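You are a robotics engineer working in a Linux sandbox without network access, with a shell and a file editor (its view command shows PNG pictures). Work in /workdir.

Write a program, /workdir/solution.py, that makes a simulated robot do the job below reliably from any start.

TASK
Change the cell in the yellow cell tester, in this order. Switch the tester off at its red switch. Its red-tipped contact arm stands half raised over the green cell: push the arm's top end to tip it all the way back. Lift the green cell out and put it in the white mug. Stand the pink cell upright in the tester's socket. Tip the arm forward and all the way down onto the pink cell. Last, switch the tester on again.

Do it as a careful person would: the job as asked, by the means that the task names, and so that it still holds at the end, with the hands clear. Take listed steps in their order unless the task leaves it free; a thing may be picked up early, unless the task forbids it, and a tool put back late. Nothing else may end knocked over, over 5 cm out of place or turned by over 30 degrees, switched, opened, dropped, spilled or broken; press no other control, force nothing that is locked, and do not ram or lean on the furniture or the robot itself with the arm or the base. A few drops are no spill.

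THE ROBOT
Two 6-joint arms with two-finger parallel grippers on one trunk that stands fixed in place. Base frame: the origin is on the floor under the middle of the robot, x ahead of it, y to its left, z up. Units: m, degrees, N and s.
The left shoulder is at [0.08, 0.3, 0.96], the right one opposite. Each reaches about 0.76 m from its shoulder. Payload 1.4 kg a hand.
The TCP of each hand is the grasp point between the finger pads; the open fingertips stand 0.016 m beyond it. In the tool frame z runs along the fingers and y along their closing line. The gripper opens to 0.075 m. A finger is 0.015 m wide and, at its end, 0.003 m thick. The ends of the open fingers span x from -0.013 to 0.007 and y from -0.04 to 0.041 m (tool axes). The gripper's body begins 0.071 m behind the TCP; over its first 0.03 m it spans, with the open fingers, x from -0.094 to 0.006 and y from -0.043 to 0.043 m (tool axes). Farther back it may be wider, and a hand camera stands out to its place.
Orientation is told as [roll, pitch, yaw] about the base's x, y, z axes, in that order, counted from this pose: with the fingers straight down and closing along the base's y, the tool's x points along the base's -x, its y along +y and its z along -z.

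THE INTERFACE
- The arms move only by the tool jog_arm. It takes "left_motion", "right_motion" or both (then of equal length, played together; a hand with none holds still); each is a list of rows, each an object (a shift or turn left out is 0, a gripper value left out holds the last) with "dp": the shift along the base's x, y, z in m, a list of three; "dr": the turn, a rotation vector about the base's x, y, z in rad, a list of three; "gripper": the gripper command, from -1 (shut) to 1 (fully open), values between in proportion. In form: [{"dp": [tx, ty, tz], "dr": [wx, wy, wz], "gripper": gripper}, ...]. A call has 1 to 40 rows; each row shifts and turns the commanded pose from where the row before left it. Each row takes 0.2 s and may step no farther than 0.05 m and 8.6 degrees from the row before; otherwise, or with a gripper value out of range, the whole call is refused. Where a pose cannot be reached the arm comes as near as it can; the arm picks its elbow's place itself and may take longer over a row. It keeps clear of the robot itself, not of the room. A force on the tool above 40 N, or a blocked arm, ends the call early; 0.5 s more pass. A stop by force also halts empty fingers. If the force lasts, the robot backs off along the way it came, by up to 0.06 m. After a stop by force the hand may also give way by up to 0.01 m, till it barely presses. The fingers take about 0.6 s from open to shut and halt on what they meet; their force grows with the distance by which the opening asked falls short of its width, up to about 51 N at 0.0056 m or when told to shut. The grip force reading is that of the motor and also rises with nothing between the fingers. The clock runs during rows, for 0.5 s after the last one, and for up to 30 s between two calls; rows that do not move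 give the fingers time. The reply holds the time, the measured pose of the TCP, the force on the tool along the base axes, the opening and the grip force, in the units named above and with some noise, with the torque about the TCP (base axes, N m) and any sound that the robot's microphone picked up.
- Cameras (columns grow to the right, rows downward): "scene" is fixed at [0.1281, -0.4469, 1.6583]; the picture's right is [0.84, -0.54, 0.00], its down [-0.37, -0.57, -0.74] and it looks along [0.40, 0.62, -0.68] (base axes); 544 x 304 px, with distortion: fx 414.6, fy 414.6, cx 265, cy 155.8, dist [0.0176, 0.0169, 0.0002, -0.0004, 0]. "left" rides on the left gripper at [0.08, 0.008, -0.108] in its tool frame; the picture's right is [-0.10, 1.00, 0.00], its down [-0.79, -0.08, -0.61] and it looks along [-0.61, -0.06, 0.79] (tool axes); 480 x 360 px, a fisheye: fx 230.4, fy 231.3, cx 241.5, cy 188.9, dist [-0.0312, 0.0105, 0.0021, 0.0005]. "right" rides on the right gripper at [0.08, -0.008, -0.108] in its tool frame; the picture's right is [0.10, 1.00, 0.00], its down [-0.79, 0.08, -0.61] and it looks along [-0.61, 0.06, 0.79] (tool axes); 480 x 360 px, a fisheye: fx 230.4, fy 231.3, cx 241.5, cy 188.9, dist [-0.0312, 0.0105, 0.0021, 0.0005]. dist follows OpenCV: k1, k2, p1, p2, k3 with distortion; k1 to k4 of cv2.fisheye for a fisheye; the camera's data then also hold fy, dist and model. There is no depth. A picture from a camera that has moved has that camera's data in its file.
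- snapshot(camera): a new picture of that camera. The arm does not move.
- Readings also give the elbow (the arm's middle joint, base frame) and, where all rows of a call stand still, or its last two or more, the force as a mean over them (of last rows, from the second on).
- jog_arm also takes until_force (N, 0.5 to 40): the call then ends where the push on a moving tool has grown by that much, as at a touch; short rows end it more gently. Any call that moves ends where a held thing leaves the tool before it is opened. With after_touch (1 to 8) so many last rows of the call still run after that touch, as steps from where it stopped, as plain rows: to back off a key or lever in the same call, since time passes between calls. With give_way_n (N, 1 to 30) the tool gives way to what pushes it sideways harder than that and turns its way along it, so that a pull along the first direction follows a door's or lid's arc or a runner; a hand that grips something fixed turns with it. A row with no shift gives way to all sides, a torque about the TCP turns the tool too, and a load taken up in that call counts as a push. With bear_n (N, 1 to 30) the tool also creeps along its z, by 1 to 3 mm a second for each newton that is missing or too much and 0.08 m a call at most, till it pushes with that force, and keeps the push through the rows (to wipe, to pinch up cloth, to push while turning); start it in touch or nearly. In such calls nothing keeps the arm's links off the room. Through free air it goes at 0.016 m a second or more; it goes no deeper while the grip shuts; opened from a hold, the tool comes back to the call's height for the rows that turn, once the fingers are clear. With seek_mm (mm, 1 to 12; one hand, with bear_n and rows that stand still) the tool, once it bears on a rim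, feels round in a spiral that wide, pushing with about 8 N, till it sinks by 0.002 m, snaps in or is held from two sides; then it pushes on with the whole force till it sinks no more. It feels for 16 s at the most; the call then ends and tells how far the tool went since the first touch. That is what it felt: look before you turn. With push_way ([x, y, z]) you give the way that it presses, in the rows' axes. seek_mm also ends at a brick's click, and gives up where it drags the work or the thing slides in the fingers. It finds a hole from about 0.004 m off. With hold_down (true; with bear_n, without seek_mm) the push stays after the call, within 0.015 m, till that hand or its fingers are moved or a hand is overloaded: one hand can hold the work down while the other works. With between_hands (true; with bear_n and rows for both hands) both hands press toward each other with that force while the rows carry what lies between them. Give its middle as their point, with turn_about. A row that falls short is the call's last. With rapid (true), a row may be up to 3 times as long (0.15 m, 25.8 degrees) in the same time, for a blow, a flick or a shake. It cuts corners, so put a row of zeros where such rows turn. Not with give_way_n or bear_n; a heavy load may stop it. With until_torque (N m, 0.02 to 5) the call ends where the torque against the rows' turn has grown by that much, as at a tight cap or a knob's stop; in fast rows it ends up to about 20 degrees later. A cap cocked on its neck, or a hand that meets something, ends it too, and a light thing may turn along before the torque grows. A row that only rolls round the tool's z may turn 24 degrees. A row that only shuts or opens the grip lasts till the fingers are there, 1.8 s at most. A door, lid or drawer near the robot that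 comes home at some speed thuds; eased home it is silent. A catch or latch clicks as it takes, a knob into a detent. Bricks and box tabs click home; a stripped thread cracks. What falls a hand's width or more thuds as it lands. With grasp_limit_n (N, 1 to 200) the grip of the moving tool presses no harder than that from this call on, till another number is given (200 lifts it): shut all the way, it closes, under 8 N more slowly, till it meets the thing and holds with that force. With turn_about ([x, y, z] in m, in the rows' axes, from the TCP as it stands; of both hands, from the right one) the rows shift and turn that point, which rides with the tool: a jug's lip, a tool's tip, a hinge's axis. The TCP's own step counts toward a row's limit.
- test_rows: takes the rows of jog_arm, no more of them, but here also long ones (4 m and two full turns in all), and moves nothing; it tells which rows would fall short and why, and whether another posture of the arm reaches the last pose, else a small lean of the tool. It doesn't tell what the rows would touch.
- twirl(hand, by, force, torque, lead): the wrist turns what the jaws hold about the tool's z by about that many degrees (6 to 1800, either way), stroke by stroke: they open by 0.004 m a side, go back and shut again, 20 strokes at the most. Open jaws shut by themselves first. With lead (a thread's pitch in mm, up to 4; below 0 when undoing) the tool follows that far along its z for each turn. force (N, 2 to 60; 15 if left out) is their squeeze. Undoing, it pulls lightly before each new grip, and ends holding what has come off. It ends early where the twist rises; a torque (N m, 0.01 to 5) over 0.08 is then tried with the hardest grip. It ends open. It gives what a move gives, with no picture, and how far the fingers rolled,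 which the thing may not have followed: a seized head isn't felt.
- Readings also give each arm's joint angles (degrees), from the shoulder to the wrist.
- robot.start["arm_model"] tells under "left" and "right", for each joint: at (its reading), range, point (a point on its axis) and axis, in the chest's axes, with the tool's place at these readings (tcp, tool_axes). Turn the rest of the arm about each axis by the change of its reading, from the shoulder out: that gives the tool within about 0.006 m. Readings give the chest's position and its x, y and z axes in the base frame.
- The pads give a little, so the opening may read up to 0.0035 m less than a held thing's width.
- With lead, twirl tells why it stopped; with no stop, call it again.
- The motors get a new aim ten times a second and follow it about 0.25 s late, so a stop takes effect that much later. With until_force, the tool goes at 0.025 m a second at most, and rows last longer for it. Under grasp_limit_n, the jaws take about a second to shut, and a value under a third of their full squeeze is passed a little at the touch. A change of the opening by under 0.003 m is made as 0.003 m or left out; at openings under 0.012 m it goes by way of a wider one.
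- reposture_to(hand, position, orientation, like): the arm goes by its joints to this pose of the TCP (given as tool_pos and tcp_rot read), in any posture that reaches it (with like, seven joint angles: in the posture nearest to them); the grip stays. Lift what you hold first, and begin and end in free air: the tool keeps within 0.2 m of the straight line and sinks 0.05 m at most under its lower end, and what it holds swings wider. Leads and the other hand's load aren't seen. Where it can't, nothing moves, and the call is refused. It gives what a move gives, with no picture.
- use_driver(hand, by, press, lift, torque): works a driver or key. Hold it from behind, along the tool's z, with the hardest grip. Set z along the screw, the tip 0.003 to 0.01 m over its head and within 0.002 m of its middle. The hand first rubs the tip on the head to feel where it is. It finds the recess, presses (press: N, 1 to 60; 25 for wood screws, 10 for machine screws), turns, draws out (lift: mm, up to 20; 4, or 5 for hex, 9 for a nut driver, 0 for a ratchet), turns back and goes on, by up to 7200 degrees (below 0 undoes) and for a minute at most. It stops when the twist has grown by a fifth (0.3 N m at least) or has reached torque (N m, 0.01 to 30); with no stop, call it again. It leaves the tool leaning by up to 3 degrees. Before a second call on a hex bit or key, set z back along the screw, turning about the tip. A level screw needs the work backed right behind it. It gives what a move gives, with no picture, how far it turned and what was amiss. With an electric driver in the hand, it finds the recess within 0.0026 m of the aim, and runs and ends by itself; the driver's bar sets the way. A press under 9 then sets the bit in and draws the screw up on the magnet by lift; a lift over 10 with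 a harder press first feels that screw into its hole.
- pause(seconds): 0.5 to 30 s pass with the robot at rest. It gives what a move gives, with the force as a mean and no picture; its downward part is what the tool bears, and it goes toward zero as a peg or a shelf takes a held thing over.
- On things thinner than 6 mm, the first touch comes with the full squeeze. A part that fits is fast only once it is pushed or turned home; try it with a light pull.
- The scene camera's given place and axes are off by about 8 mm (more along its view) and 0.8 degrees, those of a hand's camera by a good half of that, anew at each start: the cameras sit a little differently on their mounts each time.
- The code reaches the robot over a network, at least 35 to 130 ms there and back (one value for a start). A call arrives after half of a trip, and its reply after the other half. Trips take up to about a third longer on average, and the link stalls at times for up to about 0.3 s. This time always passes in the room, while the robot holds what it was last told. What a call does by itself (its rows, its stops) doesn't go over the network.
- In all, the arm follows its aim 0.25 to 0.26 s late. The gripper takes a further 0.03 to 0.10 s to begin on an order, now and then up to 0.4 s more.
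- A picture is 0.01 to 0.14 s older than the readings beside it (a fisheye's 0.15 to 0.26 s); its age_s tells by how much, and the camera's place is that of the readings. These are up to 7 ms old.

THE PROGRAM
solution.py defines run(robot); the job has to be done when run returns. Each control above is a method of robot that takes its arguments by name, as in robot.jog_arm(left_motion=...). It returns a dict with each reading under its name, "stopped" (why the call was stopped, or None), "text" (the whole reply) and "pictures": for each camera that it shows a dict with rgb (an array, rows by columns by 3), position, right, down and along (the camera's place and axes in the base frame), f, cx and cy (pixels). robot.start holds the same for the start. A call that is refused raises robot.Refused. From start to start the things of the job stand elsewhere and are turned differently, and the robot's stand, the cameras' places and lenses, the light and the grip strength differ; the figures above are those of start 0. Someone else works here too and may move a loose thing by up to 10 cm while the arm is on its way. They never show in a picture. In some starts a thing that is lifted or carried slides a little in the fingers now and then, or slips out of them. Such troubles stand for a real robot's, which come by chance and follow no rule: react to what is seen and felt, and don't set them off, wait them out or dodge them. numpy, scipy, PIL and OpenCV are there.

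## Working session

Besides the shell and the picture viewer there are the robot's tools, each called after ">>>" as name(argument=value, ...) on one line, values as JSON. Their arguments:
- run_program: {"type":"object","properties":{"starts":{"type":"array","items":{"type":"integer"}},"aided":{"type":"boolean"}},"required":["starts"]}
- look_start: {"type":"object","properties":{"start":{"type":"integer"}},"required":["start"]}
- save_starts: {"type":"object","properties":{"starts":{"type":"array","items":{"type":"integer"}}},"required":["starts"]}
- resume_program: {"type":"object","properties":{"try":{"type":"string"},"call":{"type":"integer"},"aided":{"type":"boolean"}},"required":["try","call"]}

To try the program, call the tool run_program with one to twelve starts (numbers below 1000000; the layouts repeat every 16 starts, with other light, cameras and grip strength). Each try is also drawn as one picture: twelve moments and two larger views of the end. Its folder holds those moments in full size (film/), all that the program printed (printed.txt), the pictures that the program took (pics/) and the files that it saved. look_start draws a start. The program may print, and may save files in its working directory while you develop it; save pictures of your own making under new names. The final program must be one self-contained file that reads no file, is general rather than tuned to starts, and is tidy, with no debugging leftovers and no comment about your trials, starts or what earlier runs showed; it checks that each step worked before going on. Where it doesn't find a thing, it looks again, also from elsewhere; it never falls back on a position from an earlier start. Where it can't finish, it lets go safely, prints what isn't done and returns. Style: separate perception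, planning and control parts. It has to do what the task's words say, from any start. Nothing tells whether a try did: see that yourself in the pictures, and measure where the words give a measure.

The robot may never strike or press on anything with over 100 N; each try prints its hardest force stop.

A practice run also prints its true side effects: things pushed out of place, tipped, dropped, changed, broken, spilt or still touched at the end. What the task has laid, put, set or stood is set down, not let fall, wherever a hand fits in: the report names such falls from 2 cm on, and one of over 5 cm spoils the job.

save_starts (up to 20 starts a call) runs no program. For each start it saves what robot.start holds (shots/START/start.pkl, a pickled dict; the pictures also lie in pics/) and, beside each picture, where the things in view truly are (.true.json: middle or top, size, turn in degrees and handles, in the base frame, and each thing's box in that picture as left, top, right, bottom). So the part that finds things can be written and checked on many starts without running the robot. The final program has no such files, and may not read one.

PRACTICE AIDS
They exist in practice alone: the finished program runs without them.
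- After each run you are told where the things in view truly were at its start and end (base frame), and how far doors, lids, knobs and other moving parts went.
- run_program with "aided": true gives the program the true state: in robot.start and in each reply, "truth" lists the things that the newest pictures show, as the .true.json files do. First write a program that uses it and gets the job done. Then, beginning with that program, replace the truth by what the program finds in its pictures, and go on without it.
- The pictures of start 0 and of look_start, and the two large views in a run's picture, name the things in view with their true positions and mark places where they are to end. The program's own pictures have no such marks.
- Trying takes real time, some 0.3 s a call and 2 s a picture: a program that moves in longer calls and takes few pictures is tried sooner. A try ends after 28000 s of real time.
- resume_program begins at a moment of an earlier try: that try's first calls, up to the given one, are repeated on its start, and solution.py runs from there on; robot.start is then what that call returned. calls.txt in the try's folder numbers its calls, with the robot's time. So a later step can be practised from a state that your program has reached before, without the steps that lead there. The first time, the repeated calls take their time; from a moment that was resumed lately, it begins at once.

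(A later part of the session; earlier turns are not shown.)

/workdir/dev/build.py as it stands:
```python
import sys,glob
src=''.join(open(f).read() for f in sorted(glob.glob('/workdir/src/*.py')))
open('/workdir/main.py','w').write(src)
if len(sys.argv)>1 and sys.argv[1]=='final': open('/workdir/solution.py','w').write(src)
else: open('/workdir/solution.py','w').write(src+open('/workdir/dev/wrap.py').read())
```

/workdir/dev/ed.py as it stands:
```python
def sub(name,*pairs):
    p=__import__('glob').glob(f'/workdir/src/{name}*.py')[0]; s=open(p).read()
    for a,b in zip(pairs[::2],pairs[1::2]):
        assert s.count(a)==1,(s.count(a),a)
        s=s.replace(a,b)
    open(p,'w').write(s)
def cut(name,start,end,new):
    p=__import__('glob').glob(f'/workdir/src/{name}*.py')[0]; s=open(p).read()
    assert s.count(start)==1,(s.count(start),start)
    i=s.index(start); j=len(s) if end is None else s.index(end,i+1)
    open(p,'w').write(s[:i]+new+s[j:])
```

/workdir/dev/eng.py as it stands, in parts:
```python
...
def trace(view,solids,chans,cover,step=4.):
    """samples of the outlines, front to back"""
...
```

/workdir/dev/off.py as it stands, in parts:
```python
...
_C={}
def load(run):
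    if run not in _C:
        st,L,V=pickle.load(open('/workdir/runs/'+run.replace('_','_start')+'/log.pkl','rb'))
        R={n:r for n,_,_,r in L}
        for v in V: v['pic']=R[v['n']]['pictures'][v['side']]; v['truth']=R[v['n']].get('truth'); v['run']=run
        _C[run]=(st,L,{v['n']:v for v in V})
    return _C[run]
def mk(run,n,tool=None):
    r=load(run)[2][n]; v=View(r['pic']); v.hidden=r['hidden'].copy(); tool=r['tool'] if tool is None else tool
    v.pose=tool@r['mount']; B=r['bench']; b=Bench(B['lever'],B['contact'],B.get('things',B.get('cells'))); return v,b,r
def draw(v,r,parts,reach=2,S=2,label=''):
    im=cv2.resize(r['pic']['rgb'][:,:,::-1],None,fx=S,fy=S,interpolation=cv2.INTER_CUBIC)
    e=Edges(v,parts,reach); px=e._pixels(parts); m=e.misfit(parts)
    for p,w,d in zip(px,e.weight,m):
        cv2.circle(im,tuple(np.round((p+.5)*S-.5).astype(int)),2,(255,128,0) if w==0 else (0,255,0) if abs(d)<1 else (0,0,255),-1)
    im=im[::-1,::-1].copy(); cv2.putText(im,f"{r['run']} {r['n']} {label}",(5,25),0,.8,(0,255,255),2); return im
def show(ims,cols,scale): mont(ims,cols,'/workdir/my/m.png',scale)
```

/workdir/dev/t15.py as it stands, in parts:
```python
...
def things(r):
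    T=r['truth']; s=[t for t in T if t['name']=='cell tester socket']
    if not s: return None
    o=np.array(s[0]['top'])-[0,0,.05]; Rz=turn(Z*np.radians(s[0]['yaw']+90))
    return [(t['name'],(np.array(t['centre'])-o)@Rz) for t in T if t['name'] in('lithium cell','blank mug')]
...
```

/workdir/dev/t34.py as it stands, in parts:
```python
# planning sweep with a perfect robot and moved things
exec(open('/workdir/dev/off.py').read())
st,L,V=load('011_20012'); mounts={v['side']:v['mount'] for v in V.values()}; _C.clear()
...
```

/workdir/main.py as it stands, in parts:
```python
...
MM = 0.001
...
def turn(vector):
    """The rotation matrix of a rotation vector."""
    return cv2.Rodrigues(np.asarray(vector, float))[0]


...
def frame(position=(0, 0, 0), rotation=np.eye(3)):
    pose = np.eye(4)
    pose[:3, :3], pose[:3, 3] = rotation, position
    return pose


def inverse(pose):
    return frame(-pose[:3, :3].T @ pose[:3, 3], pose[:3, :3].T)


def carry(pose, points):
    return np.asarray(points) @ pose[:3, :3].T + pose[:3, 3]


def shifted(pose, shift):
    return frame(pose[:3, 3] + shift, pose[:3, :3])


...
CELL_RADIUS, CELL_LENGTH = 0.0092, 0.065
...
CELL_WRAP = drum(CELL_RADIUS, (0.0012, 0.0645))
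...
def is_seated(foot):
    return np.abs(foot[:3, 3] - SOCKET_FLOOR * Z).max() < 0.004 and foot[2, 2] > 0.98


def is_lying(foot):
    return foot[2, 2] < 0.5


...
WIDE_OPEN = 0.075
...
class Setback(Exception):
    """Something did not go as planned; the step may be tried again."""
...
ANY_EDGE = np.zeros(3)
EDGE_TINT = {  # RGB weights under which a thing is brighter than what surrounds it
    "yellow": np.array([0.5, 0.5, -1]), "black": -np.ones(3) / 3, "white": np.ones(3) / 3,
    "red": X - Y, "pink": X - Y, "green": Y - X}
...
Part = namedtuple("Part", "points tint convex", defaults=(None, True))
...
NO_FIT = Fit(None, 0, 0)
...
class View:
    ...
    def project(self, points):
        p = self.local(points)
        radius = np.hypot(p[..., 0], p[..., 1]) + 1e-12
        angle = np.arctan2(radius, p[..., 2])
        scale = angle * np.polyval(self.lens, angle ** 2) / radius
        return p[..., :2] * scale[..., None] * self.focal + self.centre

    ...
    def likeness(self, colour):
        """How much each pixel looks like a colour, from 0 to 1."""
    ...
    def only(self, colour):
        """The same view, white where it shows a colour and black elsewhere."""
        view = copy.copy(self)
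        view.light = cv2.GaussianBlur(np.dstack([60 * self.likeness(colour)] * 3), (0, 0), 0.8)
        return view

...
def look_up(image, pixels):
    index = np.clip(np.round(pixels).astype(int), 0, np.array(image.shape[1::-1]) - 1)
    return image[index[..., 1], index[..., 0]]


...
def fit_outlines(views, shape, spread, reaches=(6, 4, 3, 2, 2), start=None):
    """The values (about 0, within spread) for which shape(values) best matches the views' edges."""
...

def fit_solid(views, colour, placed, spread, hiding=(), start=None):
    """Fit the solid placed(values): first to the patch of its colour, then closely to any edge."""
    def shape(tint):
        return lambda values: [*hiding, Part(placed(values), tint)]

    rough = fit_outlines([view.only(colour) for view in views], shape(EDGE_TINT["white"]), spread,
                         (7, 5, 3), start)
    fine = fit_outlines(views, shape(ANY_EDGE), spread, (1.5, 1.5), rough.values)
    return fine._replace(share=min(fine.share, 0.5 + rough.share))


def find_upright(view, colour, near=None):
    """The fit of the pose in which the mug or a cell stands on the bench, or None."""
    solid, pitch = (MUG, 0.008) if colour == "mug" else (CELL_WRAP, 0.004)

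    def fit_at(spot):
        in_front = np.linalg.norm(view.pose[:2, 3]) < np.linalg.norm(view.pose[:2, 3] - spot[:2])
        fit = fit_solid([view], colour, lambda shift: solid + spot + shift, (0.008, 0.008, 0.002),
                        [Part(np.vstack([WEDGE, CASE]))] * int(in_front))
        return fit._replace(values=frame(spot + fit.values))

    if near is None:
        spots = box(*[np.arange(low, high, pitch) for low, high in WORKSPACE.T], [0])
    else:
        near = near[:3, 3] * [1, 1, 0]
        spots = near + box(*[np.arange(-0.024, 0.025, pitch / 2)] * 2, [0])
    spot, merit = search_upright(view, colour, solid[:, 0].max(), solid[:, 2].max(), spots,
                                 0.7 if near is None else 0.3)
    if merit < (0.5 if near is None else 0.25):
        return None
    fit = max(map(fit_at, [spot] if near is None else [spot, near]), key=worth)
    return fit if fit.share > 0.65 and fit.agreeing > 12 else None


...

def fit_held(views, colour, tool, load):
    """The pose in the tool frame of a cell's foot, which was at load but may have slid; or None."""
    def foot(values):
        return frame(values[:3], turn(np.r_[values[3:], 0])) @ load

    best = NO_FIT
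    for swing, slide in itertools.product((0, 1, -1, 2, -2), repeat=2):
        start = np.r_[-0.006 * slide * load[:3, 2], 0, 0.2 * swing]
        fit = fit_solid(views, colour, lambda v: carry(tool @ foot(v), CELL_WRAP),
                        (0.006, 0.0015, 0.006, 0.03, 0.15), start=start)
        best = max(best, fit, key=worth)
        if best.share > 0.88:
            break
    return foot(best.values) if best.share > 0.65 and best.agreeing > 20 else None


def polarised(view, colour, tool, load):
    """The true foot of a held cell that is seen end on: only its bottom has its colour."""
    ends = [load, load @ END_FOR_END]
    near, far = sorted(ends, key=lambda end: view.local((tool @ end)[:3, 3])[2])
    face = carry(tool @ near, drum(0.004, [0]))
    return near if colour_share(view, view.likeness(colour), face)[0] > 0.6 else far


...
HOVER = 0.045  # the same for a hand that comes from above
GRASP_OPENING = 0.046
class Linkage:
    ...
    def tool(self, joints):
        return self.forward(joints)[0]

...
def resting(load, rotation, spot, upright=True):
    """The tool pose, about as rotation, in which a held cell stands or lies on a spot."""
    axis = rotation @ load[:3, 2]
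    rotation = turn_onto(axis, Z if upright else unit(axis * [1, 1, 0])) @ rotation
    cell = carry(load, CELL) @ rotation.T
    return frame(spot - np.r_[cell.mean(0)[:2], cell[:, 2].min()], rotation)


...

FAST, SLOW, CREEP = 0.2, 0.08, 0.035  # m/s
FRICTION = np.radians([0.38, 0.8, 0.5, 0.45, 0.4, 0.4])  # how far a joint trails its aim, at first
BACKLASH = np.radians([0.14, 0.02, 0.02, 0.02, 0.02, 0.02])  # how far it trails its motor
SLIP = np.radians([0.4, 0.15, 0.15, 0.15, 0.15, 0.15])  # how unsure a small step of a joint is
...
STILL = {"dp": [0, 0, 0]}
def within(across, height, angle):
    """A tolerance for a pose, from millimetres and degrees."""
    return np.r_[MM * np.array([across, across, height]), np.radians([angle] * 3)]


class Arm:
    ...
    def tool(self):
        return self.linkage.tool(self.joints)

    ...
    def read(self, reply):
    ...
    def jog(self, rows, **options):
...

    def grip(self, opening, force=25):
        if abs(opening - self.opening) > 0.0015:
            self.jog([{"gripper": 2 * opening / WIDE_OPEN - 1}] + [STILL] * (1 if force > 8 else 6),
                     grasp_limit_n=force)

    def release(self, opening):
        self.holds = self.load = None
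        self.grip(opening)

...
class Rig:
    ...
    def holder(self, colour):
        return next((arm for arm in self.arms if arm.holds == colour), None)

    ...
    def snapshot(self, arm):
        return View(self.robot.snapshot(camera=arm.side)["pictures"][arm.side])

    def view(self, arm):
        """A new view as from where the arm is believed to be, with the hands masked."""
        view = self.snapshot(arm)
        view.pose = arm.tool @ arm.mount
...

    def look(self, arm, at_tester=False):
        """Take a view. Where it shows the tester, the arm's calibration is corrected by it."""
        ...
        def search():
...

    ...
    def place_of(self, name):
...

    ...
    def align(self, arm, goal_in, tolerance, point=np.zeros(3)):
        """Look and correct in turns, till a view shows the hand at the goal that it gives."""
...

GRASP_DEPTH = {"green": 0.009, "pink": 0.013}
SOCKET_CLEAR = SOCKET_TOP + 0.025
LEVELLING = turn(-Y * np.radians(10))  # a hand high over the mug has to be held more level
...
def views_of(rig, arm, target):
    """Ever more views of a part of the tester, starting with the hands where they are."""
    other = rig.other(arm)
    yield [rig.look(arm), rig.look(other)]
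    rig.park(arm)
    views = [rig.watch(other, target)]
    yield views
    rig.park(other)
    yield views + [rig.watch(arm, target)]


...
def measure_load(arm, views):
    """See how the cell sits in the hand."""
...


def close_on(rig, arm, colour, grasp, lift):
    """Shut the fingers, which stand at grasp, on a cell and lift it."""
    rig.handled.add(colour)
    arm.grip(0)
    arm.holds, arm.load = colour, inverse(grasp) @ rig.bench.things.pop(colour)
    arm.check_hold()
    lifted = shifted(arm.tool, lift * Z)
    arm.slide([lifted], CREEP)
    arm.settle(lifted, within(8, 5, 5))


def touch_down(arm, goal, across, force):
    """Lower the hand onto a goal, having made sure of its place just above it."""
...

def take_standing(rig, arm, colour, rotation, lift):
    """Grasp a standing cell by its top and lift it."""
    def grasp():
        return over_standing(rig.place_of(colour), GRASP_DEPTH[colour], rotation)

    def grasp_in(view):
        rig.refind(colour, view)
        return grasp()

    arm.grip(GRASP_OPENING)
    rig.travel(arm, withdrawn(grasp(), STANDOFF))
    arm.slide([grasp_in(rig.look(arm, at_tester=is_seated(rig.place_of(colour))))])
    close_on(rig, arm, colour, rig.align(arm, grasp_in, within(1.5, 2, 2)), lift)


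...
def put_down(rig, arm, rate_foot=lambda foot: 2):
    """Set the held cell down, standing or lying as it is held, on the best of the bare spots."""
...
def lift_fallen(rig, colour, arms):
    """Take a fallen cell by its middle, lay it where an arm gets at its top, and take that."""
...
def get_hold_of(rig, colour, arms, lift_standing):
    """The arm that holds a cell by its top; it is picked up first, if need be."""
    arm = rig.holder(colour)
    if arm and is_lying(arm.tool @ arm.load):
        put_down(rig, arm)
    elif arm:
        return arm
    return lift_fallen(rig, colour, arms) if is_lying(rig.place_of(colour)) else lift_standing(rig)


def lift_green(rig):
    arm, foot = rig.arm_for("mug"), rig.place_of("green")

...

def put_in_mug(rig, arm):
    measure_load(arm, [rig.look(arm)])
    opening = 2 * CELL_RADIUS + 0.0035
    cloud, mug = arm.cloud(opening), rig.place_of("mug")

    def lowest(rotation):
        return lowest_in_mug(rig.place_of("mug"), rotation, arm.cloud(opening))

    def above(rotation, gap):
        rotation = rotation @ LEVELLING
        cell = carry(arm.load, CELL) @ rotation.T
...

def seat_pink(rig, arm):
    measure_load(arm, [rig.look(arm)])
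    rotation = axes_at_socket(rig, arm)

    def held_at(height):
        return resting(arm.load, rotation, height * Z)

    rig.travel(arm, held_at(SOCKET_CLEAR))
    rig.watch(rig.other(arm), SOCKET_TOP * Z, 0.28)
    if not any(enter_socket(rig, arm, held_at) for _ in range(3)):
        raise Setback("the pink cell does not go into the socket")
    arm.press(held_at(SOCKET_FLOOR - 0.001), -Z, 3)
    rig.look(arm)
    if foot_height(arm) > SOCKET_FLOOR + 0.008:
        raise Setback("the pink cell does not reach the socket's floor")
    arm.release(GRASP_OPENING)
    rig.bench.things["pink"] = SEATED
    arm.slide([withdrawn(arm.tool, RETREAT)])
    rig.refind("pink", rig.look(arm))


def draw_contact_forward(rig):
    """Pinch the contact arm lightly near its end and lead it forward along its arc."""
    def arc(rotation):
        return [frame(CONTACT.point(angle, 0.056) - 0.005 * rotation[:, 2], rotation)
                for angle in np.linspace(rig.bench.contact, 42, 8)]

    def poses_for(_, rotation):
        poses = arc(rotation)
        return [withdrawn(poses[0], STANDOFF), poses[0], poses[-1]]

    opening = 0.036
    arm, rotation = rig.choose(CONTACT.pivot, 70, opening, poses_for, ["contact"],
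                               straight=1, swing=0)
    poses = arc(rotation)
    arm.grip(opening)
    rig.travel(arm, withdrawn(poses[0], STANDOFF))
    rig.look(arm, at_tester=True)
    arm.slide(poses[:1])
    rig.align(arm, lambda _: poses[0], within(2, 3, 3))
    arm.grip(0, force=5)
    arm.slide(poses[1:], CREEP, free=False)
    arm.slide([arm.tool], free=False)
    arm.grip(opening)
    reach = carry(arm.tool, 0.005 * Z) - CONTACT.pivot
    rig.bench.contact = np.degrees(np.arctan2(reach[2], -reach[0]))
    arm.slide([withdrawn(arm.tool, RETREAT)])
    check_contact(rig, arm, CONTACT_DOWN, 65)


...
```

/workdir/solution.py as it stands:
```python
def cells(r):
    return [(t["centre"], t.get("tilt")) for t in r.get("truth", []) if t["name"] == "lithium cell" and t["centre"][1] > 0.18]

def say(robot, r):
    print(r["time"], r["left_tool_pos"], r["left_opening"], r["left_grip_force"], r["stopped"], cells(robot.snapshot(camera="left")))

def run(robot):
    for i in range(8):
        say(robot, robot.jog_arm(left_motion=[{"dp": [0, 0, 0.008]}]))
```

View /workdir/my/m.png

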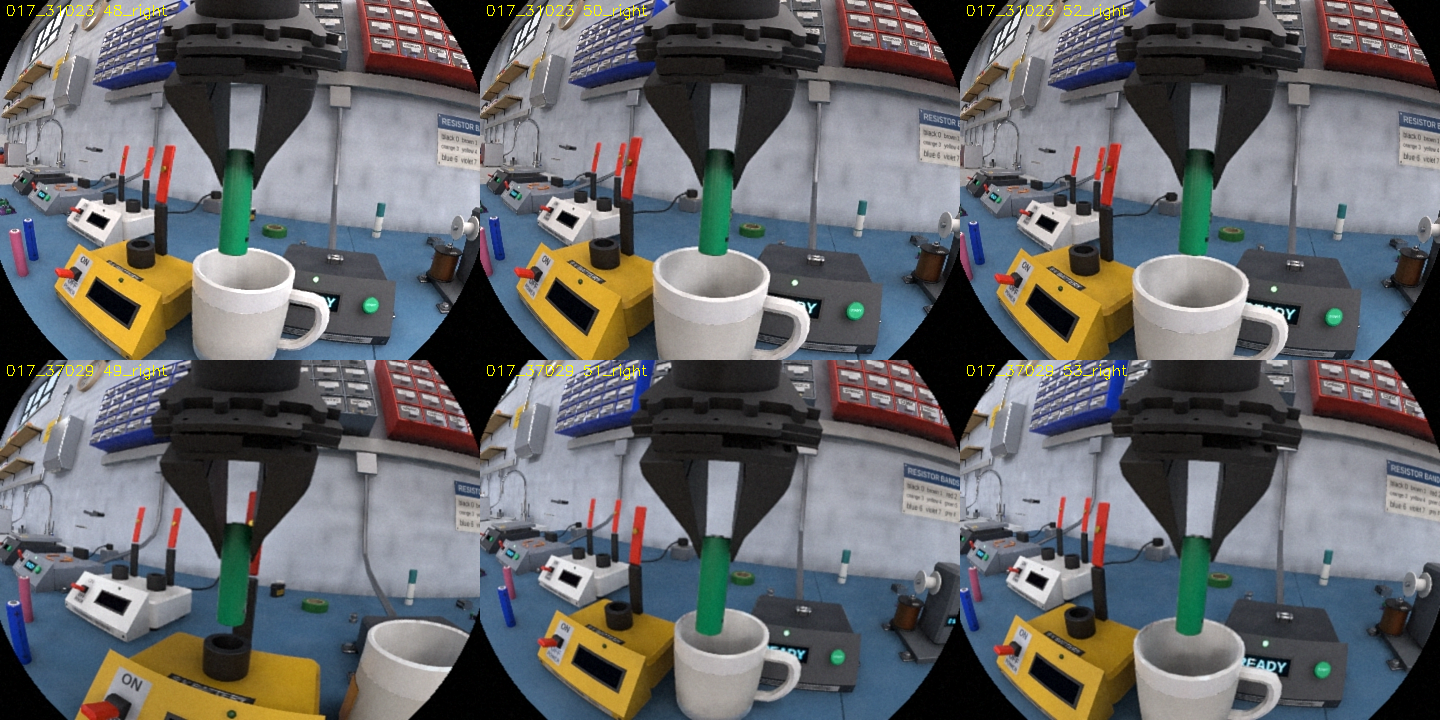

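```bash
cd /workdir && python3 dev/build.py >/dev/null; cat > dev/t40.py <<'E'
exec(open('/workdir/dev/off.py').read())
v,b,r=mk('017_31023',50); tool,load_,colour=r['tool'],r['load'],'green'
def foot(values): return frame(values[:3], turn(np.r_[values[3:], 0])) @ load_
ims=[]
for swing, slide in list(itertools.product((0, 1, -1, 2, -2), repeat=2))[:8]:
    start = np.r_[-0.006 * slide * load_[:3, 2], 0, 0.2 * swing]
    placed=lambda x: carry(tool @ foot(x), CELL_WRAP); spread=(0.006, 0.0015, 0.006, 0.03, 0.15)
    rough = fit_outlines([v.only(colour)], lambda x:[Part(placed(x),EDGE_TINT['white'])], spread,(7, 5, 3), start)
    fit = fit_solid([v], colour, placed, spread, start=start)
    print(swing,slide,(tool@foot(rough.values)-tool@load_)[:3,3]*1e3,rough[1:],(tool@foot(fit.values)-tool@load_)[:3,3]*1e3,fit[1:])
    if swing==0 and slide in(0,1,2): ims.append(draw(v,r,[Part(placed(fit.values),ANY_EDGE)],1.5,4)[480:1120,700:1200].copy())
ims.append(cv2.resize((v.likeness('green')*255).astype('u1')[::-1,::-1],None,fx=4,fy=4)[480:1120,700:1200,None].repeat(3,2))
show(ims,4,0.7)
E
python3 dev/t40.py
```

```text
0 0 [ 1.7  0.8 -0.2] (44, 0.9361702127659575) [ 0.8  0.4 -0.3] (40, 0.8333333333333334)
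0 1 [ 0.1  0.2 -8.5] (34, 0.6071428571428571) [-0.2 -0.  -8.7] (44, 0.7857142857142857)
0 -1 [ 1.7  0.8 -0.2] (44, 0.9361702127659575) [ 0.7  0.3 -0.3] (40, 0.8333333333333334)
0 2 [  0.1   0.2 -10.1] (39, 0.6724137931034483) [ 0.3  0.2 -0.1] (37, 0.6491228070175439)
0 -2 [ 1.8  0.9 -0.3] (44, 0.9361702127659575) [ 0.7  0.3 -0.2] (40, 0.8333333333333334)
1 0 [ 1.6  0.8 -0.2] (44, 0.9361702127659575) [ 0.8  0.4 -0.3] (40, 0.8333333333333334)
1 1 [ 1.4  0.7 -0.1] (40, 0.851063829787234) [ 0.7  0.3 -0.2] (40, 0.8333333333333334)
1 -1 [ 1.7  0.8 -0.2] (44, 0.9361702127659575) [ 0.7  0.4 -0.3] (40, 0.8333333333333334)
```

View /workdir/my/m.png

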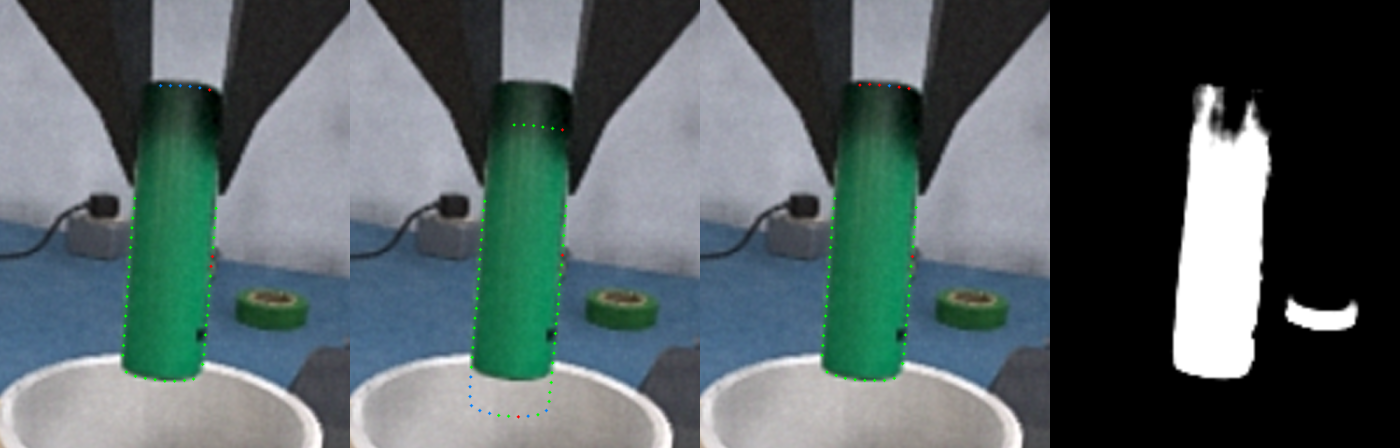

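```bash
cd /workdir && cp -r src dev/src_022 && python3 - <<'E'
import glob,re
import numpy as np
for f in sorted(glob.glob('runs/01[17]*/trace.txt')):
    L=open(f).read().split('\n')
    g=[l for l in L if re.search(r'slide r \[.*\] h',l)]
    for i,l in enumerate(L):
        if 'grip r 0.0219' in l:
            j=max(k for k in range(i) if 'cell green' in L[k])
            s=[x for x in L[:i] if ' slide r' in x][-1]; pr=L[i-1]
            grasp=[x for x in L[:i] if re.search(r'slide r \[ *-?0\. +-?0\. +106',x)][-1]
            p0=int(re.search(r' p(\d+)',grasp).group(1)); p1=int(re.search(r' p(\d+)',s).group(1))
            z=float(re.search(r'\[([^\]]*)\] h',s).group(1).split()[2]); gap=float(re.search(r'gap \[([^\]]*)\]',pr).group(1).split()[2])
            t=np.radians(p0-p1)
            print(f.split('/')[1],p0,p1,z,gap,round(z-gap-56*np.cos(t)-9.2*abs(np.sin(t))-5,1))
E
cat dev/ed.py; cat dev/t34.py | head -80
```

```text
011_start20012 55 35 70.7 -1.2 11.1
011_start21013 55 35 70.7 0.5 9.4
011_start22014 60 40 73.2 2.3 10.1
011_start23015 65 45 75.9 0.5 14.6
011_start24016 55 35 70.7 0.3 9.6
011_start25017 60 40 73.2 3.7 8.7
011_start26018 60 40 73.2 -1.0 13.4
011_start27019 55 40 73.2 0.3 11.4
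011_start28020 60 45 75.9 0.0 14.4
011_start29021 55 35 70.7 1.2 8.7
011_start3002 75 50 78.7 1.2 17.9
011_start4003 55 35 70.7 1.6 8.3
017_start30022 55 40 73.2 2.9 8.8
017_start31023 60 40 73.2 0.5 11.9
017_start32024 55 35 70.7 1.1 8.8
017_start33025 55 35 70.7 1.1 8.8
017_start34026 80 50 78.7 0.8 19.8
017_start35027 55 35 70.7 0.9 9.0
017_start36028 55 35 70.7 1.1 8.8
017_start37029 55 35 70.7 1.0 8.9
017_start38030 60 40 73.2 -1.2 13.6
017_start39031 65 45 75.9 -1.3 16.4
017_start40032 55 35 70.7 2.4 7.5
017_start41033 60 40 73.2 3.5 8.9
def sub(name,*pairs):
    p=__import__('glob').glob(f'/workdir/src/{name}*.py')[0]; s=open(p).read()
    for a,b in zip(pairs[::2],pairs[1::2]):
        assert s.count(a)==1,(s.count(a),a)
        s=s.replace(a,b)
    open(p,'w').write(s)
def cut(name,start,end,new):
    p=__import__('glob').glob(f'/workdir/src/{name}*.py')[0]; s=open(p).read()
    assert s.count(start)==1,(s.count(start),start)
    i=s.index(start); j=len(s) if end is None else s.index(end,i+1)
    open(p,'w').write(s[:i]+new+s[j:])
# planning sweep with a perfect robot and moved things
exec(open('/workdir/dev/off.py').read())
st,L,V=load('011_20012'); mounts={v['side']:v['mount'] for v in V.values()}; _C.clear()
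class Fake:
    start=st; Refused=KeyError
def follow(s,path,speed,free=True): s.joints=s.motors=np.array(path[-1])
Arm.follow=follow; Arm.press=lambda *a:None
def grip(s,o,force=25): s.opening=0.0175 if o==0 and s.opening==GRASP_OPENING and W['near'] else o
Arm.grip=grip
Rig.look=lambda *a,**k:None; Rig.refind=lambda *a:None; Rig.measure=lambda rig,n,v:getattr(rig.bench,n); Rig.survey=lambda r:None
measure_load=lambda *a:None; mug_holds=lambda *a:True
def check_contact(rig,arm,*a): pass
def check_display(*a,**k): pass
W={'near':True}
def trial(seed):
    rng=np.random.default_rng(seed); rig=Rig(Fake)
    org=[(.63,-.03),(.63,-.03),(.63,-.03),(.63,.02),(.68,.07)][seed%5]
    for arm,m in zip(rig.arms,(1,-1)):
        arm.mount=mounts[arm.side]
        rig.lookouts[arm]=[arm.joints_for(frame(np.multiply(p,(1,m,1)),aim(m*h,q))) for p,h,q in LOOKOUTS]; arm.joints=rig.lookouts[arm][0]
        arm.linkage.base=frame((-org[0],-org[1],-.86))
    rad={'mug':.045,'blue':.012,'pink':.012}
    def free(n,P):
        p=P[n]
        if p[0]<-.17+rad[n]+.005: return False
        for (x0,x1,y0,y1) in ((-.091,.045,-.07,.07),(.04,.2,.15,.31),(0,.15,-.33,-.19)):
            if np.hypot(max(x0-p[0],0,p[0]-x1),max(y0-p[1],0,p[1]-y1))<rad[n]+.01: return False
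        return all(np.linalg.norm(p-P[k])>rad[n]+rad[k]+.015 for k in P if k!=n)
    while 1:
        P={'mug':np.array([-.015,-.129]),'blue':np.array([-.08,.19]),'pink':rng.uniform((-.14,.08),(-.02,.29))}
        if not free('pink',P): continue
        n=rng.choice(['mug','pink','pink','mug','blue']); a=rng.uniform(0,6.28); P[n]=P[n]+rng.uniform(.04,.1)*np.array([np.cos(a),np.sin(a)])
        if free(n,P): break
    rig.bench.things.update({k:frame((*p,0)) for k,p in P.items()}); rig.bench.contact=45
    for name,step in STEPS[:-1]:
        try:
            step(rig)
            for arm in rig.arms: rig.park(arm)
        except Setback as e:
            import traceback; fn=[f.name for f in traceback.extract_tb(e.__traceback__)][1:4]
            return f"{seed} {org} {n} {P[n]*1e3} pink{P['pink']*1e3} {fn} {e}"
if __name__=='__main__':
    for seed in range(int(sys.argv[1]),int(sys.argv[2])):
        r=trial(seed)
        if r: print(r,flush=True)
```

```bash
cd /workdir && cat > solution.py <<'E'
def cells(r):
    return [(t["centre"], t.get("tilt")) for t in r.get("truth", []) if t["name"] == "lithium cell" and t["centre"][1] > 0.18]

def run(robot):
    for i in range(10):
        r = robot.snapshot(camera="left")
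        print(cells(r))
E
```

```text
(no output)
```

>>> resume_program(try="017_start40032", call=68, aided=true)

```text
start 40032: the program ran to its end; ended at 148 s after 10 calls; force stops 0; side effects: cell is still touched; picture: runs/023_start40032/film.png
truly, at the start (base frame, m): cell tester power switch middle [0.556, 0.011, 0.914], turned to 44.0 degrees (shut 0.0, open 44.0); cell tester contact arm middle [0.644, -0.03, 1.004], turned to 44.9 degrees (shut 0.0, open 100.0); lithium cell middle [0.63, -0.03, 0.943], turned 0.0 degrees; blank mug middle [0.615, -0.178, 0.907], turned 0.0 degrees; lithium cell middle [0.504, 0.202, 0.893], turned -34.0 degrees; cell tester socket top [0.63, -0.03, 0.91], turned -90.0 degrees; memory stick middle [0.556, -0.249, 0.864], turned -80.0 degrees; memory stick middle [0.537, -0.185, 0.864], turned -74.0 degrees; lithium cell middle [0.55, 0.16, 0.893], turned 0.0 degrees; brass nozzle middle [0.54, -0.5, 0.869], turned 0.0 degrees; unprogrammed circuit board middle [0.56, 0.48, 0.866], turned -83.0 degrees; file dock start button middle [0.674, -0.284, 0.9], slid to -0.0 (shut 0.0, open 0.004); cell charger power switch middle [0.687, 0.244, 0.905], turned to -0.0 degrees (shut 0.0, open 44.0); pasted circuit board middle [0.56, 0.58, 0.866], turned -90.0 degrees; ball bearing middle [0.54, -0.6, 0.865], turned 0.0 degrees; cell tester middle [0.607, -0.03, 0.918], turned -90.0 degrees
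truly, at the end (base frame, m): cell tester power switch middle [0.547, 0.011, 0.905], turned to -0.0 degrees (shut 0.0, open 44.0); cell tester contact arm middle [0.671, -0.03, 1.013], turned to 100.0 degrees (shut 0.0, open 100.0); blank mug middle [0.615, -0.178, 0.907], turned -1.0 degrees; lithium cell middle [0.502, 0.203, 0.905], turned -23.0 degrees; cell tester socket top [0.63, -0.03, 0.91], turned -90.0 degrees; lithium cell middle [0.55, 0.16, 0.893], turned 0.0 degrees; cell charger power switch middle [0.687, 0.244, 0.905], turned to -0.0 degrees (shut 0.0, open 44.0); memory stick middle [0.556, -0.249, 0.864], turned -80.0 degrees; memory stick middle [0.537, -0.185, 0.864], turned -74.0 degrees; cell tester middle [0.607, -0.03, 0.918], turned -90.0 degrees; cell charger middle [0.757, 0.2, 0.918], turned -90.0 degrees; programming jig start button middle [0.679, 0.41, 0.9], slid to -0.0 (shut 0.0, open 0.004); unprogrammed circuit board middle [0.56, 0.48, 0.866], turned -83.0 degrees; file dock start button middle [0.674, -0.284, 0.9], slid to -0.0 (shut 0.0, open 0.004); electronics bench second drawer middle [0.642, 0.02, 0.746], slid to 0.0 (shut 0.0, open 0.34); cell charger left contact arm middle [0.828, 0.245, 1.014], turned to 100.0 degrees (shut 0.0, open 100.0)
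truly, parts that move: cell tester power switch turns from 0 (shut) to 44 (open) degrees: 44 at the start, -0 to 44 on the way, -0 at the end; cell tester contact arm turns from 0 (shut) to 100 (open) degrees: 44.9 at the start, 44.9 to 100 on the way, 100 at the end; file dock start button slides from 0 (shut) to 4 (open) mm: -0 at the start, -0 to -0 on the way, -0 at the end; cell charger power switch turns from 0 (shut) to 44 (open) degrees: -0 at the start, -0 to -0 on the way, -0 at the end; programming jig start button slides from 0 (shut) to 4 (open) mm: -0 at the start, -0 to -0 on the way, -0 at the end; electronics bench second drawer slides from 0 (shut) to 340 (open) mm: 0 at the start, 0 to 0 on the way, 0 at the end; cell charger left contact arm turns from 0 (shut) to 100 (open) degrees: 100 at the start, 100 to 100 on the way, 100 at the end
[([0.502, 0.203, 0.905], 1)]
[([0.502, 0.203, 0.905], 1)]
[([0.502, 0.203, 0.905], 1)]
[([0.502, 0.203, 0.905], 1)]
[([0.502, 0.203, 0.905], 1)]
[([0.502, 0.203, 0.905], 1)]
[([0.502, 0.203, 0.905], 1)]
[([0.502, 0.203, 0.905], 1)]
[([0.502, 0.203, 0.905], 1)]
[([0.502, 0.203, 0.905], 1)]
```

```bash
cd /workdir && python3 - <<'E'
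exec(open('dev/ed.py').read())
sub('f_',
'GRASP_DEPTH = {"green": 0.009, "pink": 0.013}\n',
'GRASP_DEPTH = {"green": 0.011, "pink": 0.019}  # as deep as the mug and the socket allow\nSLID = 0.006  # a cell that has slid down in the fingers by more is better taken anew\n',
'''    rig.handled.add(colour)
    arm.grip(0)
''','''    rig.handled.add(colour)
    arm.grip(0, force=FIRM)
''',
'''def take_standing(rig, arm, colour, rotation, lift):
    """Grasp a standing cell by its top and lift it."""
''','''def let_go_at(rig, arm, goal):
    """Lower the hand to the goal at which its cell rests on the bench, and leave the cell there."""
    touch_down(arm, shifted(goal, -0.003 * Z), 5, 2)
    rig.bench.things[arm.holds] = goal @ arm.load
    arm.release(GRASP_OPENING)
    arm.slide([shifted(arm.tool, HOVER * Z)])


def take_standing(rig, arm, colour, rotation, lift):
    """Grasp a standing cell by its top, lift it and see that it is held well."""
''',
'''    arm.slide([grasp_in(rig.look(arm, at_tester=is_seated(rig.place_of(colour))))])
    close_on(rig, arm, colour, rig.align(arm, grasp_in, within(1.5, 2, 2)), lift)
''','''    seated = is_seated(rig.place_of(colour))
    arm.slide([grasp_in(rig.look(arm, at_tester=seated))])
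    close_on(rig, arm, colour, rig.align(arm, grasp_in, within(1.5, 2, 2)), lift)
    measure_load(arm, [rig.look(arm)])
    if not seated and CELL_LENGTH - inverse(arm.load)[2, 3] < GRASP_DEPTH[colour] - SLID:
        below = (arm.tool @ arm.load)[:3, 3] * [1, 1, 0]
        let_go_at(rig, arm, resting(arm.load, arm.tool[:3, :3], below))
        raise Setback(f"the {colour} cell has slid in the fingers")
''',
'''    rig.look(arm)
    touch_down(arm, shifted(goal, -0.003 * Z), 5, 2)
    rig.bench.things[arm.holds] = goal @ arm.load
    arm.release(GRASP_OPENING)
    arm.slide([shifted(arm.tool, HOVER * Z)])
''','''    rig.look(arm)
    let_go_at(rig, arm, goal)
''',
'''        put_down(rig, arm)
    elif arm:
        return arm
    return lift_fallen(rig, colour, arms) if is_lying(rig.place_of(colour)) else lift_standing(rig)
''','''        put_down(rig, arm)
    if not rig.holder(colour):
        if not is_lying(rig.place_of(colour)):
            return lift_standing(rig)
        arm = lift_fallen(rig, colour, arms)
    measure_load(arm, [rig.look(arm)])
    return arm
''',
'''def put_in_mug(rig, arm):
    measure_load(arm, [rig.look(arm)])
''','''def put_in_mug(rig, arm):
''',
'''def seat_pink(rig, arm):
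    measure_load(arm, [rig.look(arm)])
''','''def seat_pink(rig, arm):
''')
sub('d_','FAST, SLOW, CREEP = 0.2, 0.08, 0.035  # m/s\n','FAST, SLOW, CREEP = 0.2, 0.08, 0.035  # m/s\nLIGHT, MODERATE, FIRM = 5, 25, 200  # limits of the grip in N; the last is no limit\n',
'def grip(self, opening, force=25):','def grip(self, opening, force=MODERATE):',
'''            self.jog([{"gripper": 2 * opening / WIDE_OPEN - 1}] + [STILL] * (1 if force > 8 else 6),
                     grasp_limit_n=force)''',
'''            wait = [STILL] * (6 if force == LIGHT else 1)
            self.jog([{"gripper": 2 * opening / WIDE_OPEN - 1}] + wait, grasp_limit_n=force)''')
sub('f_','arm.grip(0, force=5)','arm.grip(0, force=LIGHT)')
cut('b_','def fit_solid(','def find_upright','''def fit_solid(views, colour, placed, spread, hiding=(), starts=(None,)):
    """Fit the solid placed(values): first to the patch of its colour, then closely to any edge."""
    def shape(tint):
        return lambda values: [*hiding, Part(placed(values), tint)]

    patches, rough = [view.only(colour) for view in views], NO_FIT
    for start in starts:
        fit = fit_outlines(patches, shape(EDGE_TINT["white"]), spread, (7, 5, 3), start)
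        rough = max(fit, rough, key=worth)
        if rough.share > 0.88:
            break
    fine = fit_outlines(views, shape(ANY_EDGE), spread, (1.5, 1.5), rough.values)
    return fine._replace(share=min(fine.share, 0.5 + rough.share))


''')
cut('b_','''    best = NO_FIT
    for swing, slide''','def polarised','''    starts = [np.r_[-0.006 * slide * load[:3, 2], 0, 0.2 * swing]
              for swing in (0, 1, -1, 2, -2) for slide in (0, 1, -1, 2, -2, 3, 4)]
    fit = fit_solid(views, colour, lambda values: carry(tool @ foot(values), CELL_WRAP),
                    (0.006, 0.0015, 0.006, 0.03, 0.15), starts=starts)
    return foot(fit.values) if fit.share > 0.65 and fit.agreeing > 20 else None


''')
E
cp main.py dev/main_old.py; python3 dev/build.py >/dev/null
cat > dev/t41.py <<'E'
exec(open('/workdir/dev/off.py').read())
import runpy,re
OLD=runpy.run_path('/workdir/dev/main_old.py')
runs=[d.split('/')[-1].replace('_start','_') for d in sorted(glob.glob('/workdir/runs/01[1567]_*'))][int(sys.argv[1])::int(sys.argv[2])]
tn=to=0;N=0
for run in runs:
    try: st,L,V=load(run)
    except Exception: continue
    ns=[int(m.group(1)) for m in re.finditer(r'^\[(\d+)\] cell (\w+) \[',open('/workdir/runs/'+run.replace('_','_start')+'/trace.txt').read(),re.M)]
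    for n in ns:
        ks=[n] if V[n].get('holds') else [n-1,n]
        try: views=[mk(run,k)[0] for k in ks]
        except KeyError: continue
        r=V[ks[0]]
        if not r.get('holds'): continue
        tool,ld,c=r['tool'],r['load'],r['holds']
        t=time.process_time(); a=OLD['fit_held'](views,c,tool,ld); to+=time.process_time()-t
        t=time.process_time(); b=fit_held(views,c,tool,ld); tn+=time.process_time()-t; N+=1
        f=lambda x: None if x is None else (tool@x-tool@ld)[:3,3]*1e3
        if b is None or a is None or np.abs(f(a)-f(b)).max()>1.0: print(run,ks,c,'old',f(a),'new',f(b),flush=True)
        if b is None: continue
        for s in (0.009,0.02):
            p=fit_held(views,c,tool,ld@frame(s*Z))
            if p is None or np.abs(f(p)-f(b)).max()>3: print('   ',run,ks,c,'prior',s,None if p is None else f(p)-f(b),flush=True)
    _C.clear()
print(N,to/N,tn/N)
E
nproc; for i in 0 1; do OMP_NUM_THREADS=1 timeout 550 python3 dev/t41.py $i 2 > my/t41_$i.txt 2>&1 & done; wait; cat my/t41_*.txt | head -120
```

```text
2
011_20012 [42] green old [ 1.3  0.5 -1.3] new [ 0.1  0.2 -0.1]
    011_20012 [63] pink prior 0.02 [-0.2  0.2 16.4]
011_22014 [41] green old [-0.7 -0.9  0.8] new [ 0.5 -0.7  0.4]
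    011_28020 [38] green prior 0.009 [-3.1 -1.   1.2]
    011_28020 [38] green prior 0.02 [-3.1 -1.   1.3]
    011_28020 [40] green prior 0.02 [-3.1 -1.   1.2]
011_28020 [62, 63] pink old [-0.4  0.2 -6.4] new [ 0.1  0.2 -0.4]
    015_10 [50] green prior 0.02 [0.5 0.  4.1]
    015_4 [120, 121] pink prior 0.02 None
015_6 [122, 123] pink old [-0.   0.1 -0.2] new [-1.4 -0.6  0. ]
016_12 [67] green old [-1.1 -0.2  0.6] new [ 0.1  0.1 -0.5]
016_9 [63] green old [0.4 0.  0.1] new [ 1.2  0.4 -1.2]
016_9 [65] green old [-0.7 -0.3  0. ] new [ 0.4  0.2 -1.2]
    016_9 [107] pink prior 0.02 [-3.2  1.1  2.3]
017_31023 [50] green old [-0.4 -0.1 -8.7] new [ 0.8  0.4 -0.3]
    017_31023 [74] pink prior 0.02 None
    017_33025 [44] green prior 0.02 [1.9 0.5 4.5]
017_33025 [46] green old [ 1.5  0.6 -0.9] new [0.2 0.1 0.1]
    017_35027 [78] pink prior 0.009 [ 0.4 -0.1  7.5]
    017_35027 [78] pink prior 0.02 [-0.1  0.1 18.6]
    017_37029 [51] green prior 0.02 [-3.2 -1.2  2.7]
    017_37029 [72] pink prior 0.02 [-3.   0.6  1.4]
    017_39031 [50] green prior 0.02 [-0.6 -0.   3.9]
123 0.08161683925203256 0.1205450475772359
011_21013 [45] green old [-0.6 -0.2 -0.1] new [ 1.2  0.3 -1.1]
011_27019 [41] green old [-0.1  0.2  0.8] new [ 2.1  1.  -0.3]
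    011_27019 [41] green prior 0.02 [-3.  -1.2  1.4]
    011_27019 [63] pink prior 0.02 [-0.1  0.   3.7]
    011_29021 [39] green prior 0.02 [ 5.4  1.  19.4]
    011_29021 [41] green prior 0.02 [ 4.9  1.2 19.3]
011_29021 [59] pink old [-0.7 -0.9  0.5] new [-0.4 -0.9  1.6]
016_11 [50] green old [ 0.2  0.2 -0.6] new [-1.2 -0.2  0.5]
    016_8 [76] green prior 0.02 [-3.1 -0.9  1.9]
    017_32024 [48] green prior 0.02 [ 5.3  1.1 19.3]
017_38030 [80, 81] pink old [ 2.8 -2.5 -0.8] new [-0.2  0.   0.3]
    017_38030 [80, 81] pink prior 0.009 None
    017_38030 [80, 81] pink prior 0.02 None
    017_40032 [69] pink prior 0.02 None
114 0.07137000618421047 0.13187317287719322
```

```bash
cd /workdir && python3 - <<'E'
exec(open('dev/ed.py').read())
cut('b_','''    starts = [np.r_[-0.006''','''    fit = fit_solid(views, colour, lambda values''','''    slides = np.arange(-0.012, 0.031, 0.003)
    probes = carry(tool @ load, (MM * np.r_[12, 6, 0, -7, -10] - slides[:, None])[..., None] * Z)
    colours = sum(look_up(view.likeness(colour), view.project(probes)) for view in views)
    slide = slides[np.argmax(colours @ [2, 2, 2, -3, -3] - 20 * abs(slides))]  # where it ends
    starts = [np.r_[-length * load[:3, 2], 0, 0.2 * swing] for swing in (0, 1, -1, 2, -2)
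              for length in (slide, 0, slide + 0.006, slide - 0.006)]
''')
E
python3 dev/build.py >/dev/null; for i in 0 1; do OMP_NUM_THREADS=1 timeout 550 python3 dev/t41.py $i 2 > my/t41_$i.txt 2>&1 & done; wait; cat my/t41_*.txt | head -120
```

```text
011_20012 [42] green old [ 1.3  0.5 -1.3] new [0.2 0.2 0.1]
011_22014 [41] green old [-0.7 -0.9  0.8] new [ 0.8 -0.6  0.3]
    011_28020 [38] green prior 0.009 [-3.1 -1.   1.2]
    011_28020 [38] green prior 0.02 [-3.1 -1.   1.3]
    011_28020 [40] green prior 0.02 [-3.1 -1.   1.2]
011_28020 [62, 63] pink old [-0.4  0.2 -6.4] new [ 0.2  0.1 -0.4]
    011_3002 [42] green prior 0.02 None
    015_10 [50] green prior 0.02 [0.5 0.  4.1]
    015_4 [120, 121] pink prior 0.02 None
015_6 [122, 123] pink old [-0.   0.1 -0.2] new [-1.4 -0.6  0. ]
    015_6 [122, 123] pink prior 0.02 [ 1.4  0.6 -4.9]
016_12 [67] green old [-1.1 -0.2  0.6] new [ 0.1  0.1 -0.5]
016_12 [69] green old [ 0.2 -0.1 -1. ] new [ 2.8  0.5 -3. ]
016_9 [63] green old [0.4 0.  0.1] new [ 1.2  0.4 -1.2]
016_9 [65] green old [-0.7 -0.3  0. ] new [ 0.4  0.2 -1.2]
    016_9 [107] pink prior 0.02 [-3.2  1.1  2.3]
017_31023 [50] green old [-0.4 -0.1 -8.7] new [ 0.8  0.4 -0.3]
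    017_31023 [74] pink prior 0.02 None
    017_33025 [44] green prior 0.02 [1.9 0.5 4.5]
017_33025 [46] green old [ 1.5  0.6 -0.9] new [0.2 0.1 0.1]
    017_35027 [78] pink prior 0.02 [-0.1  0.1 18.5]
    017_37029 [51] green prior 0.02 [-3.2 -1.2  2.7]
    017_37029 [72] pink prior 0.02 [-3.   0.6  1.4]
    017_39031 [50] green prior 0.02 [-0.7 -0.1  4. ]
123 0.08257063077235757 0.07966161291056932
011_21013 [45] green old [-0.6 -0.2 -0.1] new [ 1.2  0.3 -1.1]
011_27019 [41] green old [-0.1  0.2  0.8] new [ 2.1  1.  -0.3]
    011_27019 [41] green prior 0.02 [-3.1 -1.2  1.4]
    011_27019 [63] pink prior 0.02 None
    011_29021 [39] green prior 0.02 [ 5.4  1.  19.4]
    011_29021 [41] green prior 0.02 None
011_29021 [59] pink old [-0.7 -0.9  0.5] new [-0.4 -0.9  1.6]
    011_29021 [59] pink prior 0.02 [ 0.6  0.2 18.3]
    015_5 [75] green prior 0.02 None
    016_8 [76] green prior 0.02 [-3.1 -0.9  1.9]
017_38030 [80, 81] pink old [ 2.8 -2.5 -0.8] new None
114 0.07170972373684212 0.0874050018508774
```

```bash
cd /workdir && cat > dev/t42.py <<'E'
exec(open('/workdir/dev/off.py').read())
ims=[];ims2=[]
for run,n,k in [('011_29021',39,39),('017_35027',78,78),('017_38030',80,80),('017_38030',81,80),('011_3002',42,42),('017_31023',74,74),('011_29021',59,59)]:
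    v,b,r=mk(run,n); h=mk(run,k)[2]; P=h['tool']@h['load']
    im=draw(v,r,[Part(carry(P,CELL_WRAP),ANY_EDGE)],1.5,3)
    c=v.project(carry(P,0.03*Z)); cx,cy=int((480-c[0])*3),int((360-c[1])*3)
    lk=cv2.resize((v.likeness(h['holds'])*255*(1-.5*v.hidden)+60*v.hidden).astype('u1')[::-1,::-1],None,fx=3,fy=3)[...,None].repeat(3,2)
    ims.append(im[cy-250:cy+250,cx-130:cx+130].copy()); ims2.append(lk[cy-250:cy+250,cx-130:cx+130].copy())
show(ims+ims2,7,0.75)
E
python3 dev/t42.py
```

```text
(no output)
```

View /workdir/my/m.png

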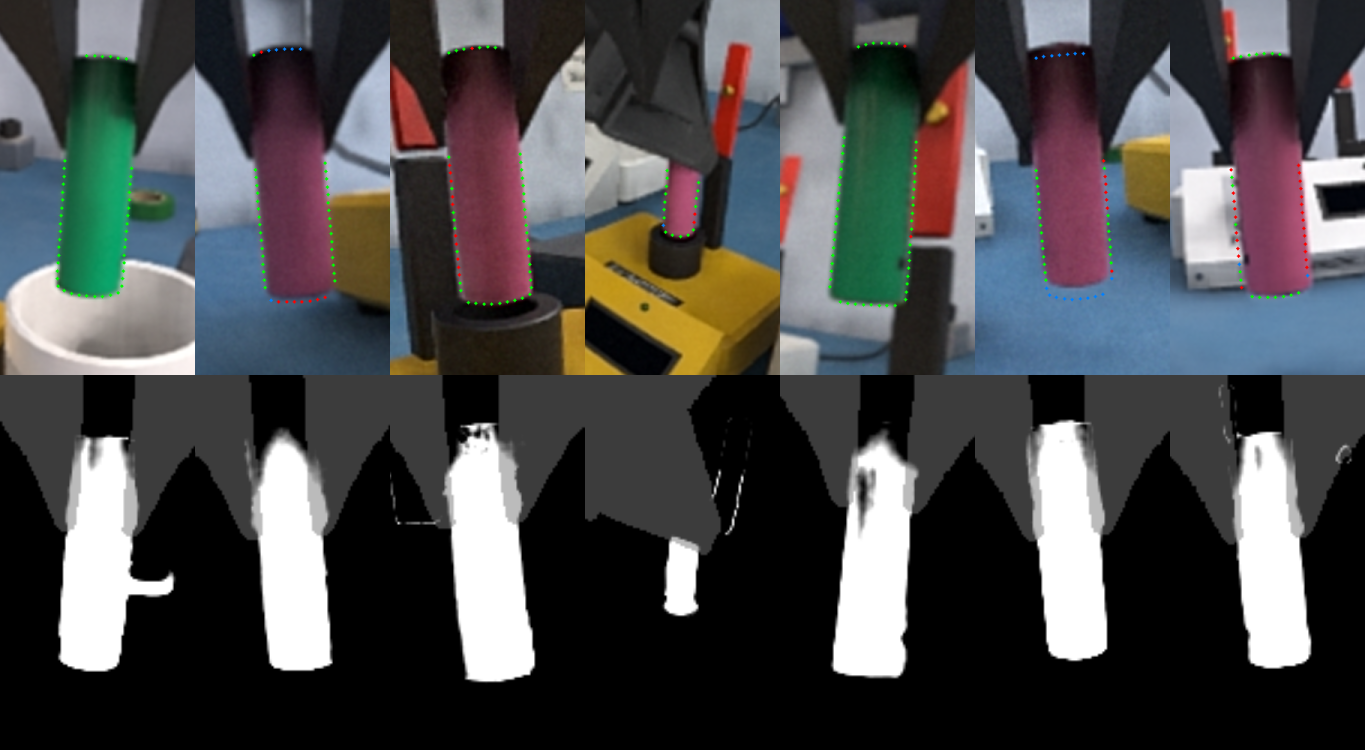

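```bash
cd /workdir && cat > dev/t43.py <<'E'
exec(open('/workdir/dev/off.py').read())
fo=fit_outlines
for run,ks,s in [('011_29021',[39],.02),('017_35027',[78],.02),('017_38030',[80,81],0),('011_3002',[42],.02)]:
    views=[mk(run,k)[0] for k in ks]; r=mk(run,ks[0])[2]; tool,ld=r['tool'],r['load']; l2=ld@frame(s*Z)
    def foot(values): return frame(values[:3], turn(np.r_[values[3:], 0])) @ l2
    cnt=[0]
    def fit_outlines(v,shape,spread,reaches,start):
        f=fo(v,shape,spread,reaches,start); cnt[0]+=1
        d=lambda x:(tool@foot(x)-tool@ld)[:3,3]*1e3
        if cnt[0]<7 or len(reaches)==2: print('  ',len(reaches),d(start),d(f.values),np.degrees(f.values[3:]),f.agreeing,round(f.share,2))
        return f
    print(run); fit_held(views,r['holds'],tool,l2)
E
python3 dev/t43.py
```

```text
011_29021
   3 [0.3 0.  2. ] [ 3.8  1.1 -0.7] [-0.7 -6.8] 44 0.94
   2 [ 3.8  1.1 -0.7] [ 4.5  0.9 19.5] [-0.4 -0.4] 32 0.7
017_35027
   3 [-0. -0.  5.] [11.9 -5.6 -0.6] [ 0.  -4.3] 41 0.87
   3 [-0.  -0.1 20. ] [ 9.8 -4.8 21. ] [ 0.1 -5.9] 12 0.46
   3 [ 0.  0. -1.] [12.4 -5.9 -0.8] [ 0.1 -4. ] 42 0.91
   2 [12.4 -5.9 -0.8] [ 0.6 -0.5 20. ] [0.7 0.2] 30 0.67
017_38030
   3 [-0. -0. -3.] [ 0.  -0.8 -0.7] [ 1.  -0.4] 55 0.76
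   3 [0. 0. 0.] [-0.1 -0.7 -0.7] [ 1.2 -0.3] 54 0.75
   3 [-0.1 -0.  -9. ] [ 0.4 -1.2 -7.4] [ 1.2 -0.7] 47 0.59
   3 [0. 0. 3.] [-0.1 -0.7 -0.7] [ 1.1 -0.5] 54 0.75
   3 [-9.5  5.2 -2. ] [-0.3 -0.6 -0.6] [1.1 0.2] 54 0.75
   3 [-9.5  5.2  1. ] [-0.3 -0.6 -0.6] [1.  0.1] 54 0.76
   2 [ 0.2 -1.  -3.7] [-0.2 -0.1 -4.5] [0.2 0.3] 49 0.64
011_3002
   3 [ 0. -0.  5.] [15.   8.5 22. ] [-0.1 -8.5] 22 0.59
   3 [ 0. -0. 20.] [15.   8.5 22. ] [-0.1 -9.1] 20 0.59
   3 [-0.  0. -1.] [12.1  6.8 -0.4] [0.  2.5] 49 0.89
   2 [12.1  6.8 -0.4] [-0.6 -0.1 19.9] [-0.1 -0.2] 36 0.64
```

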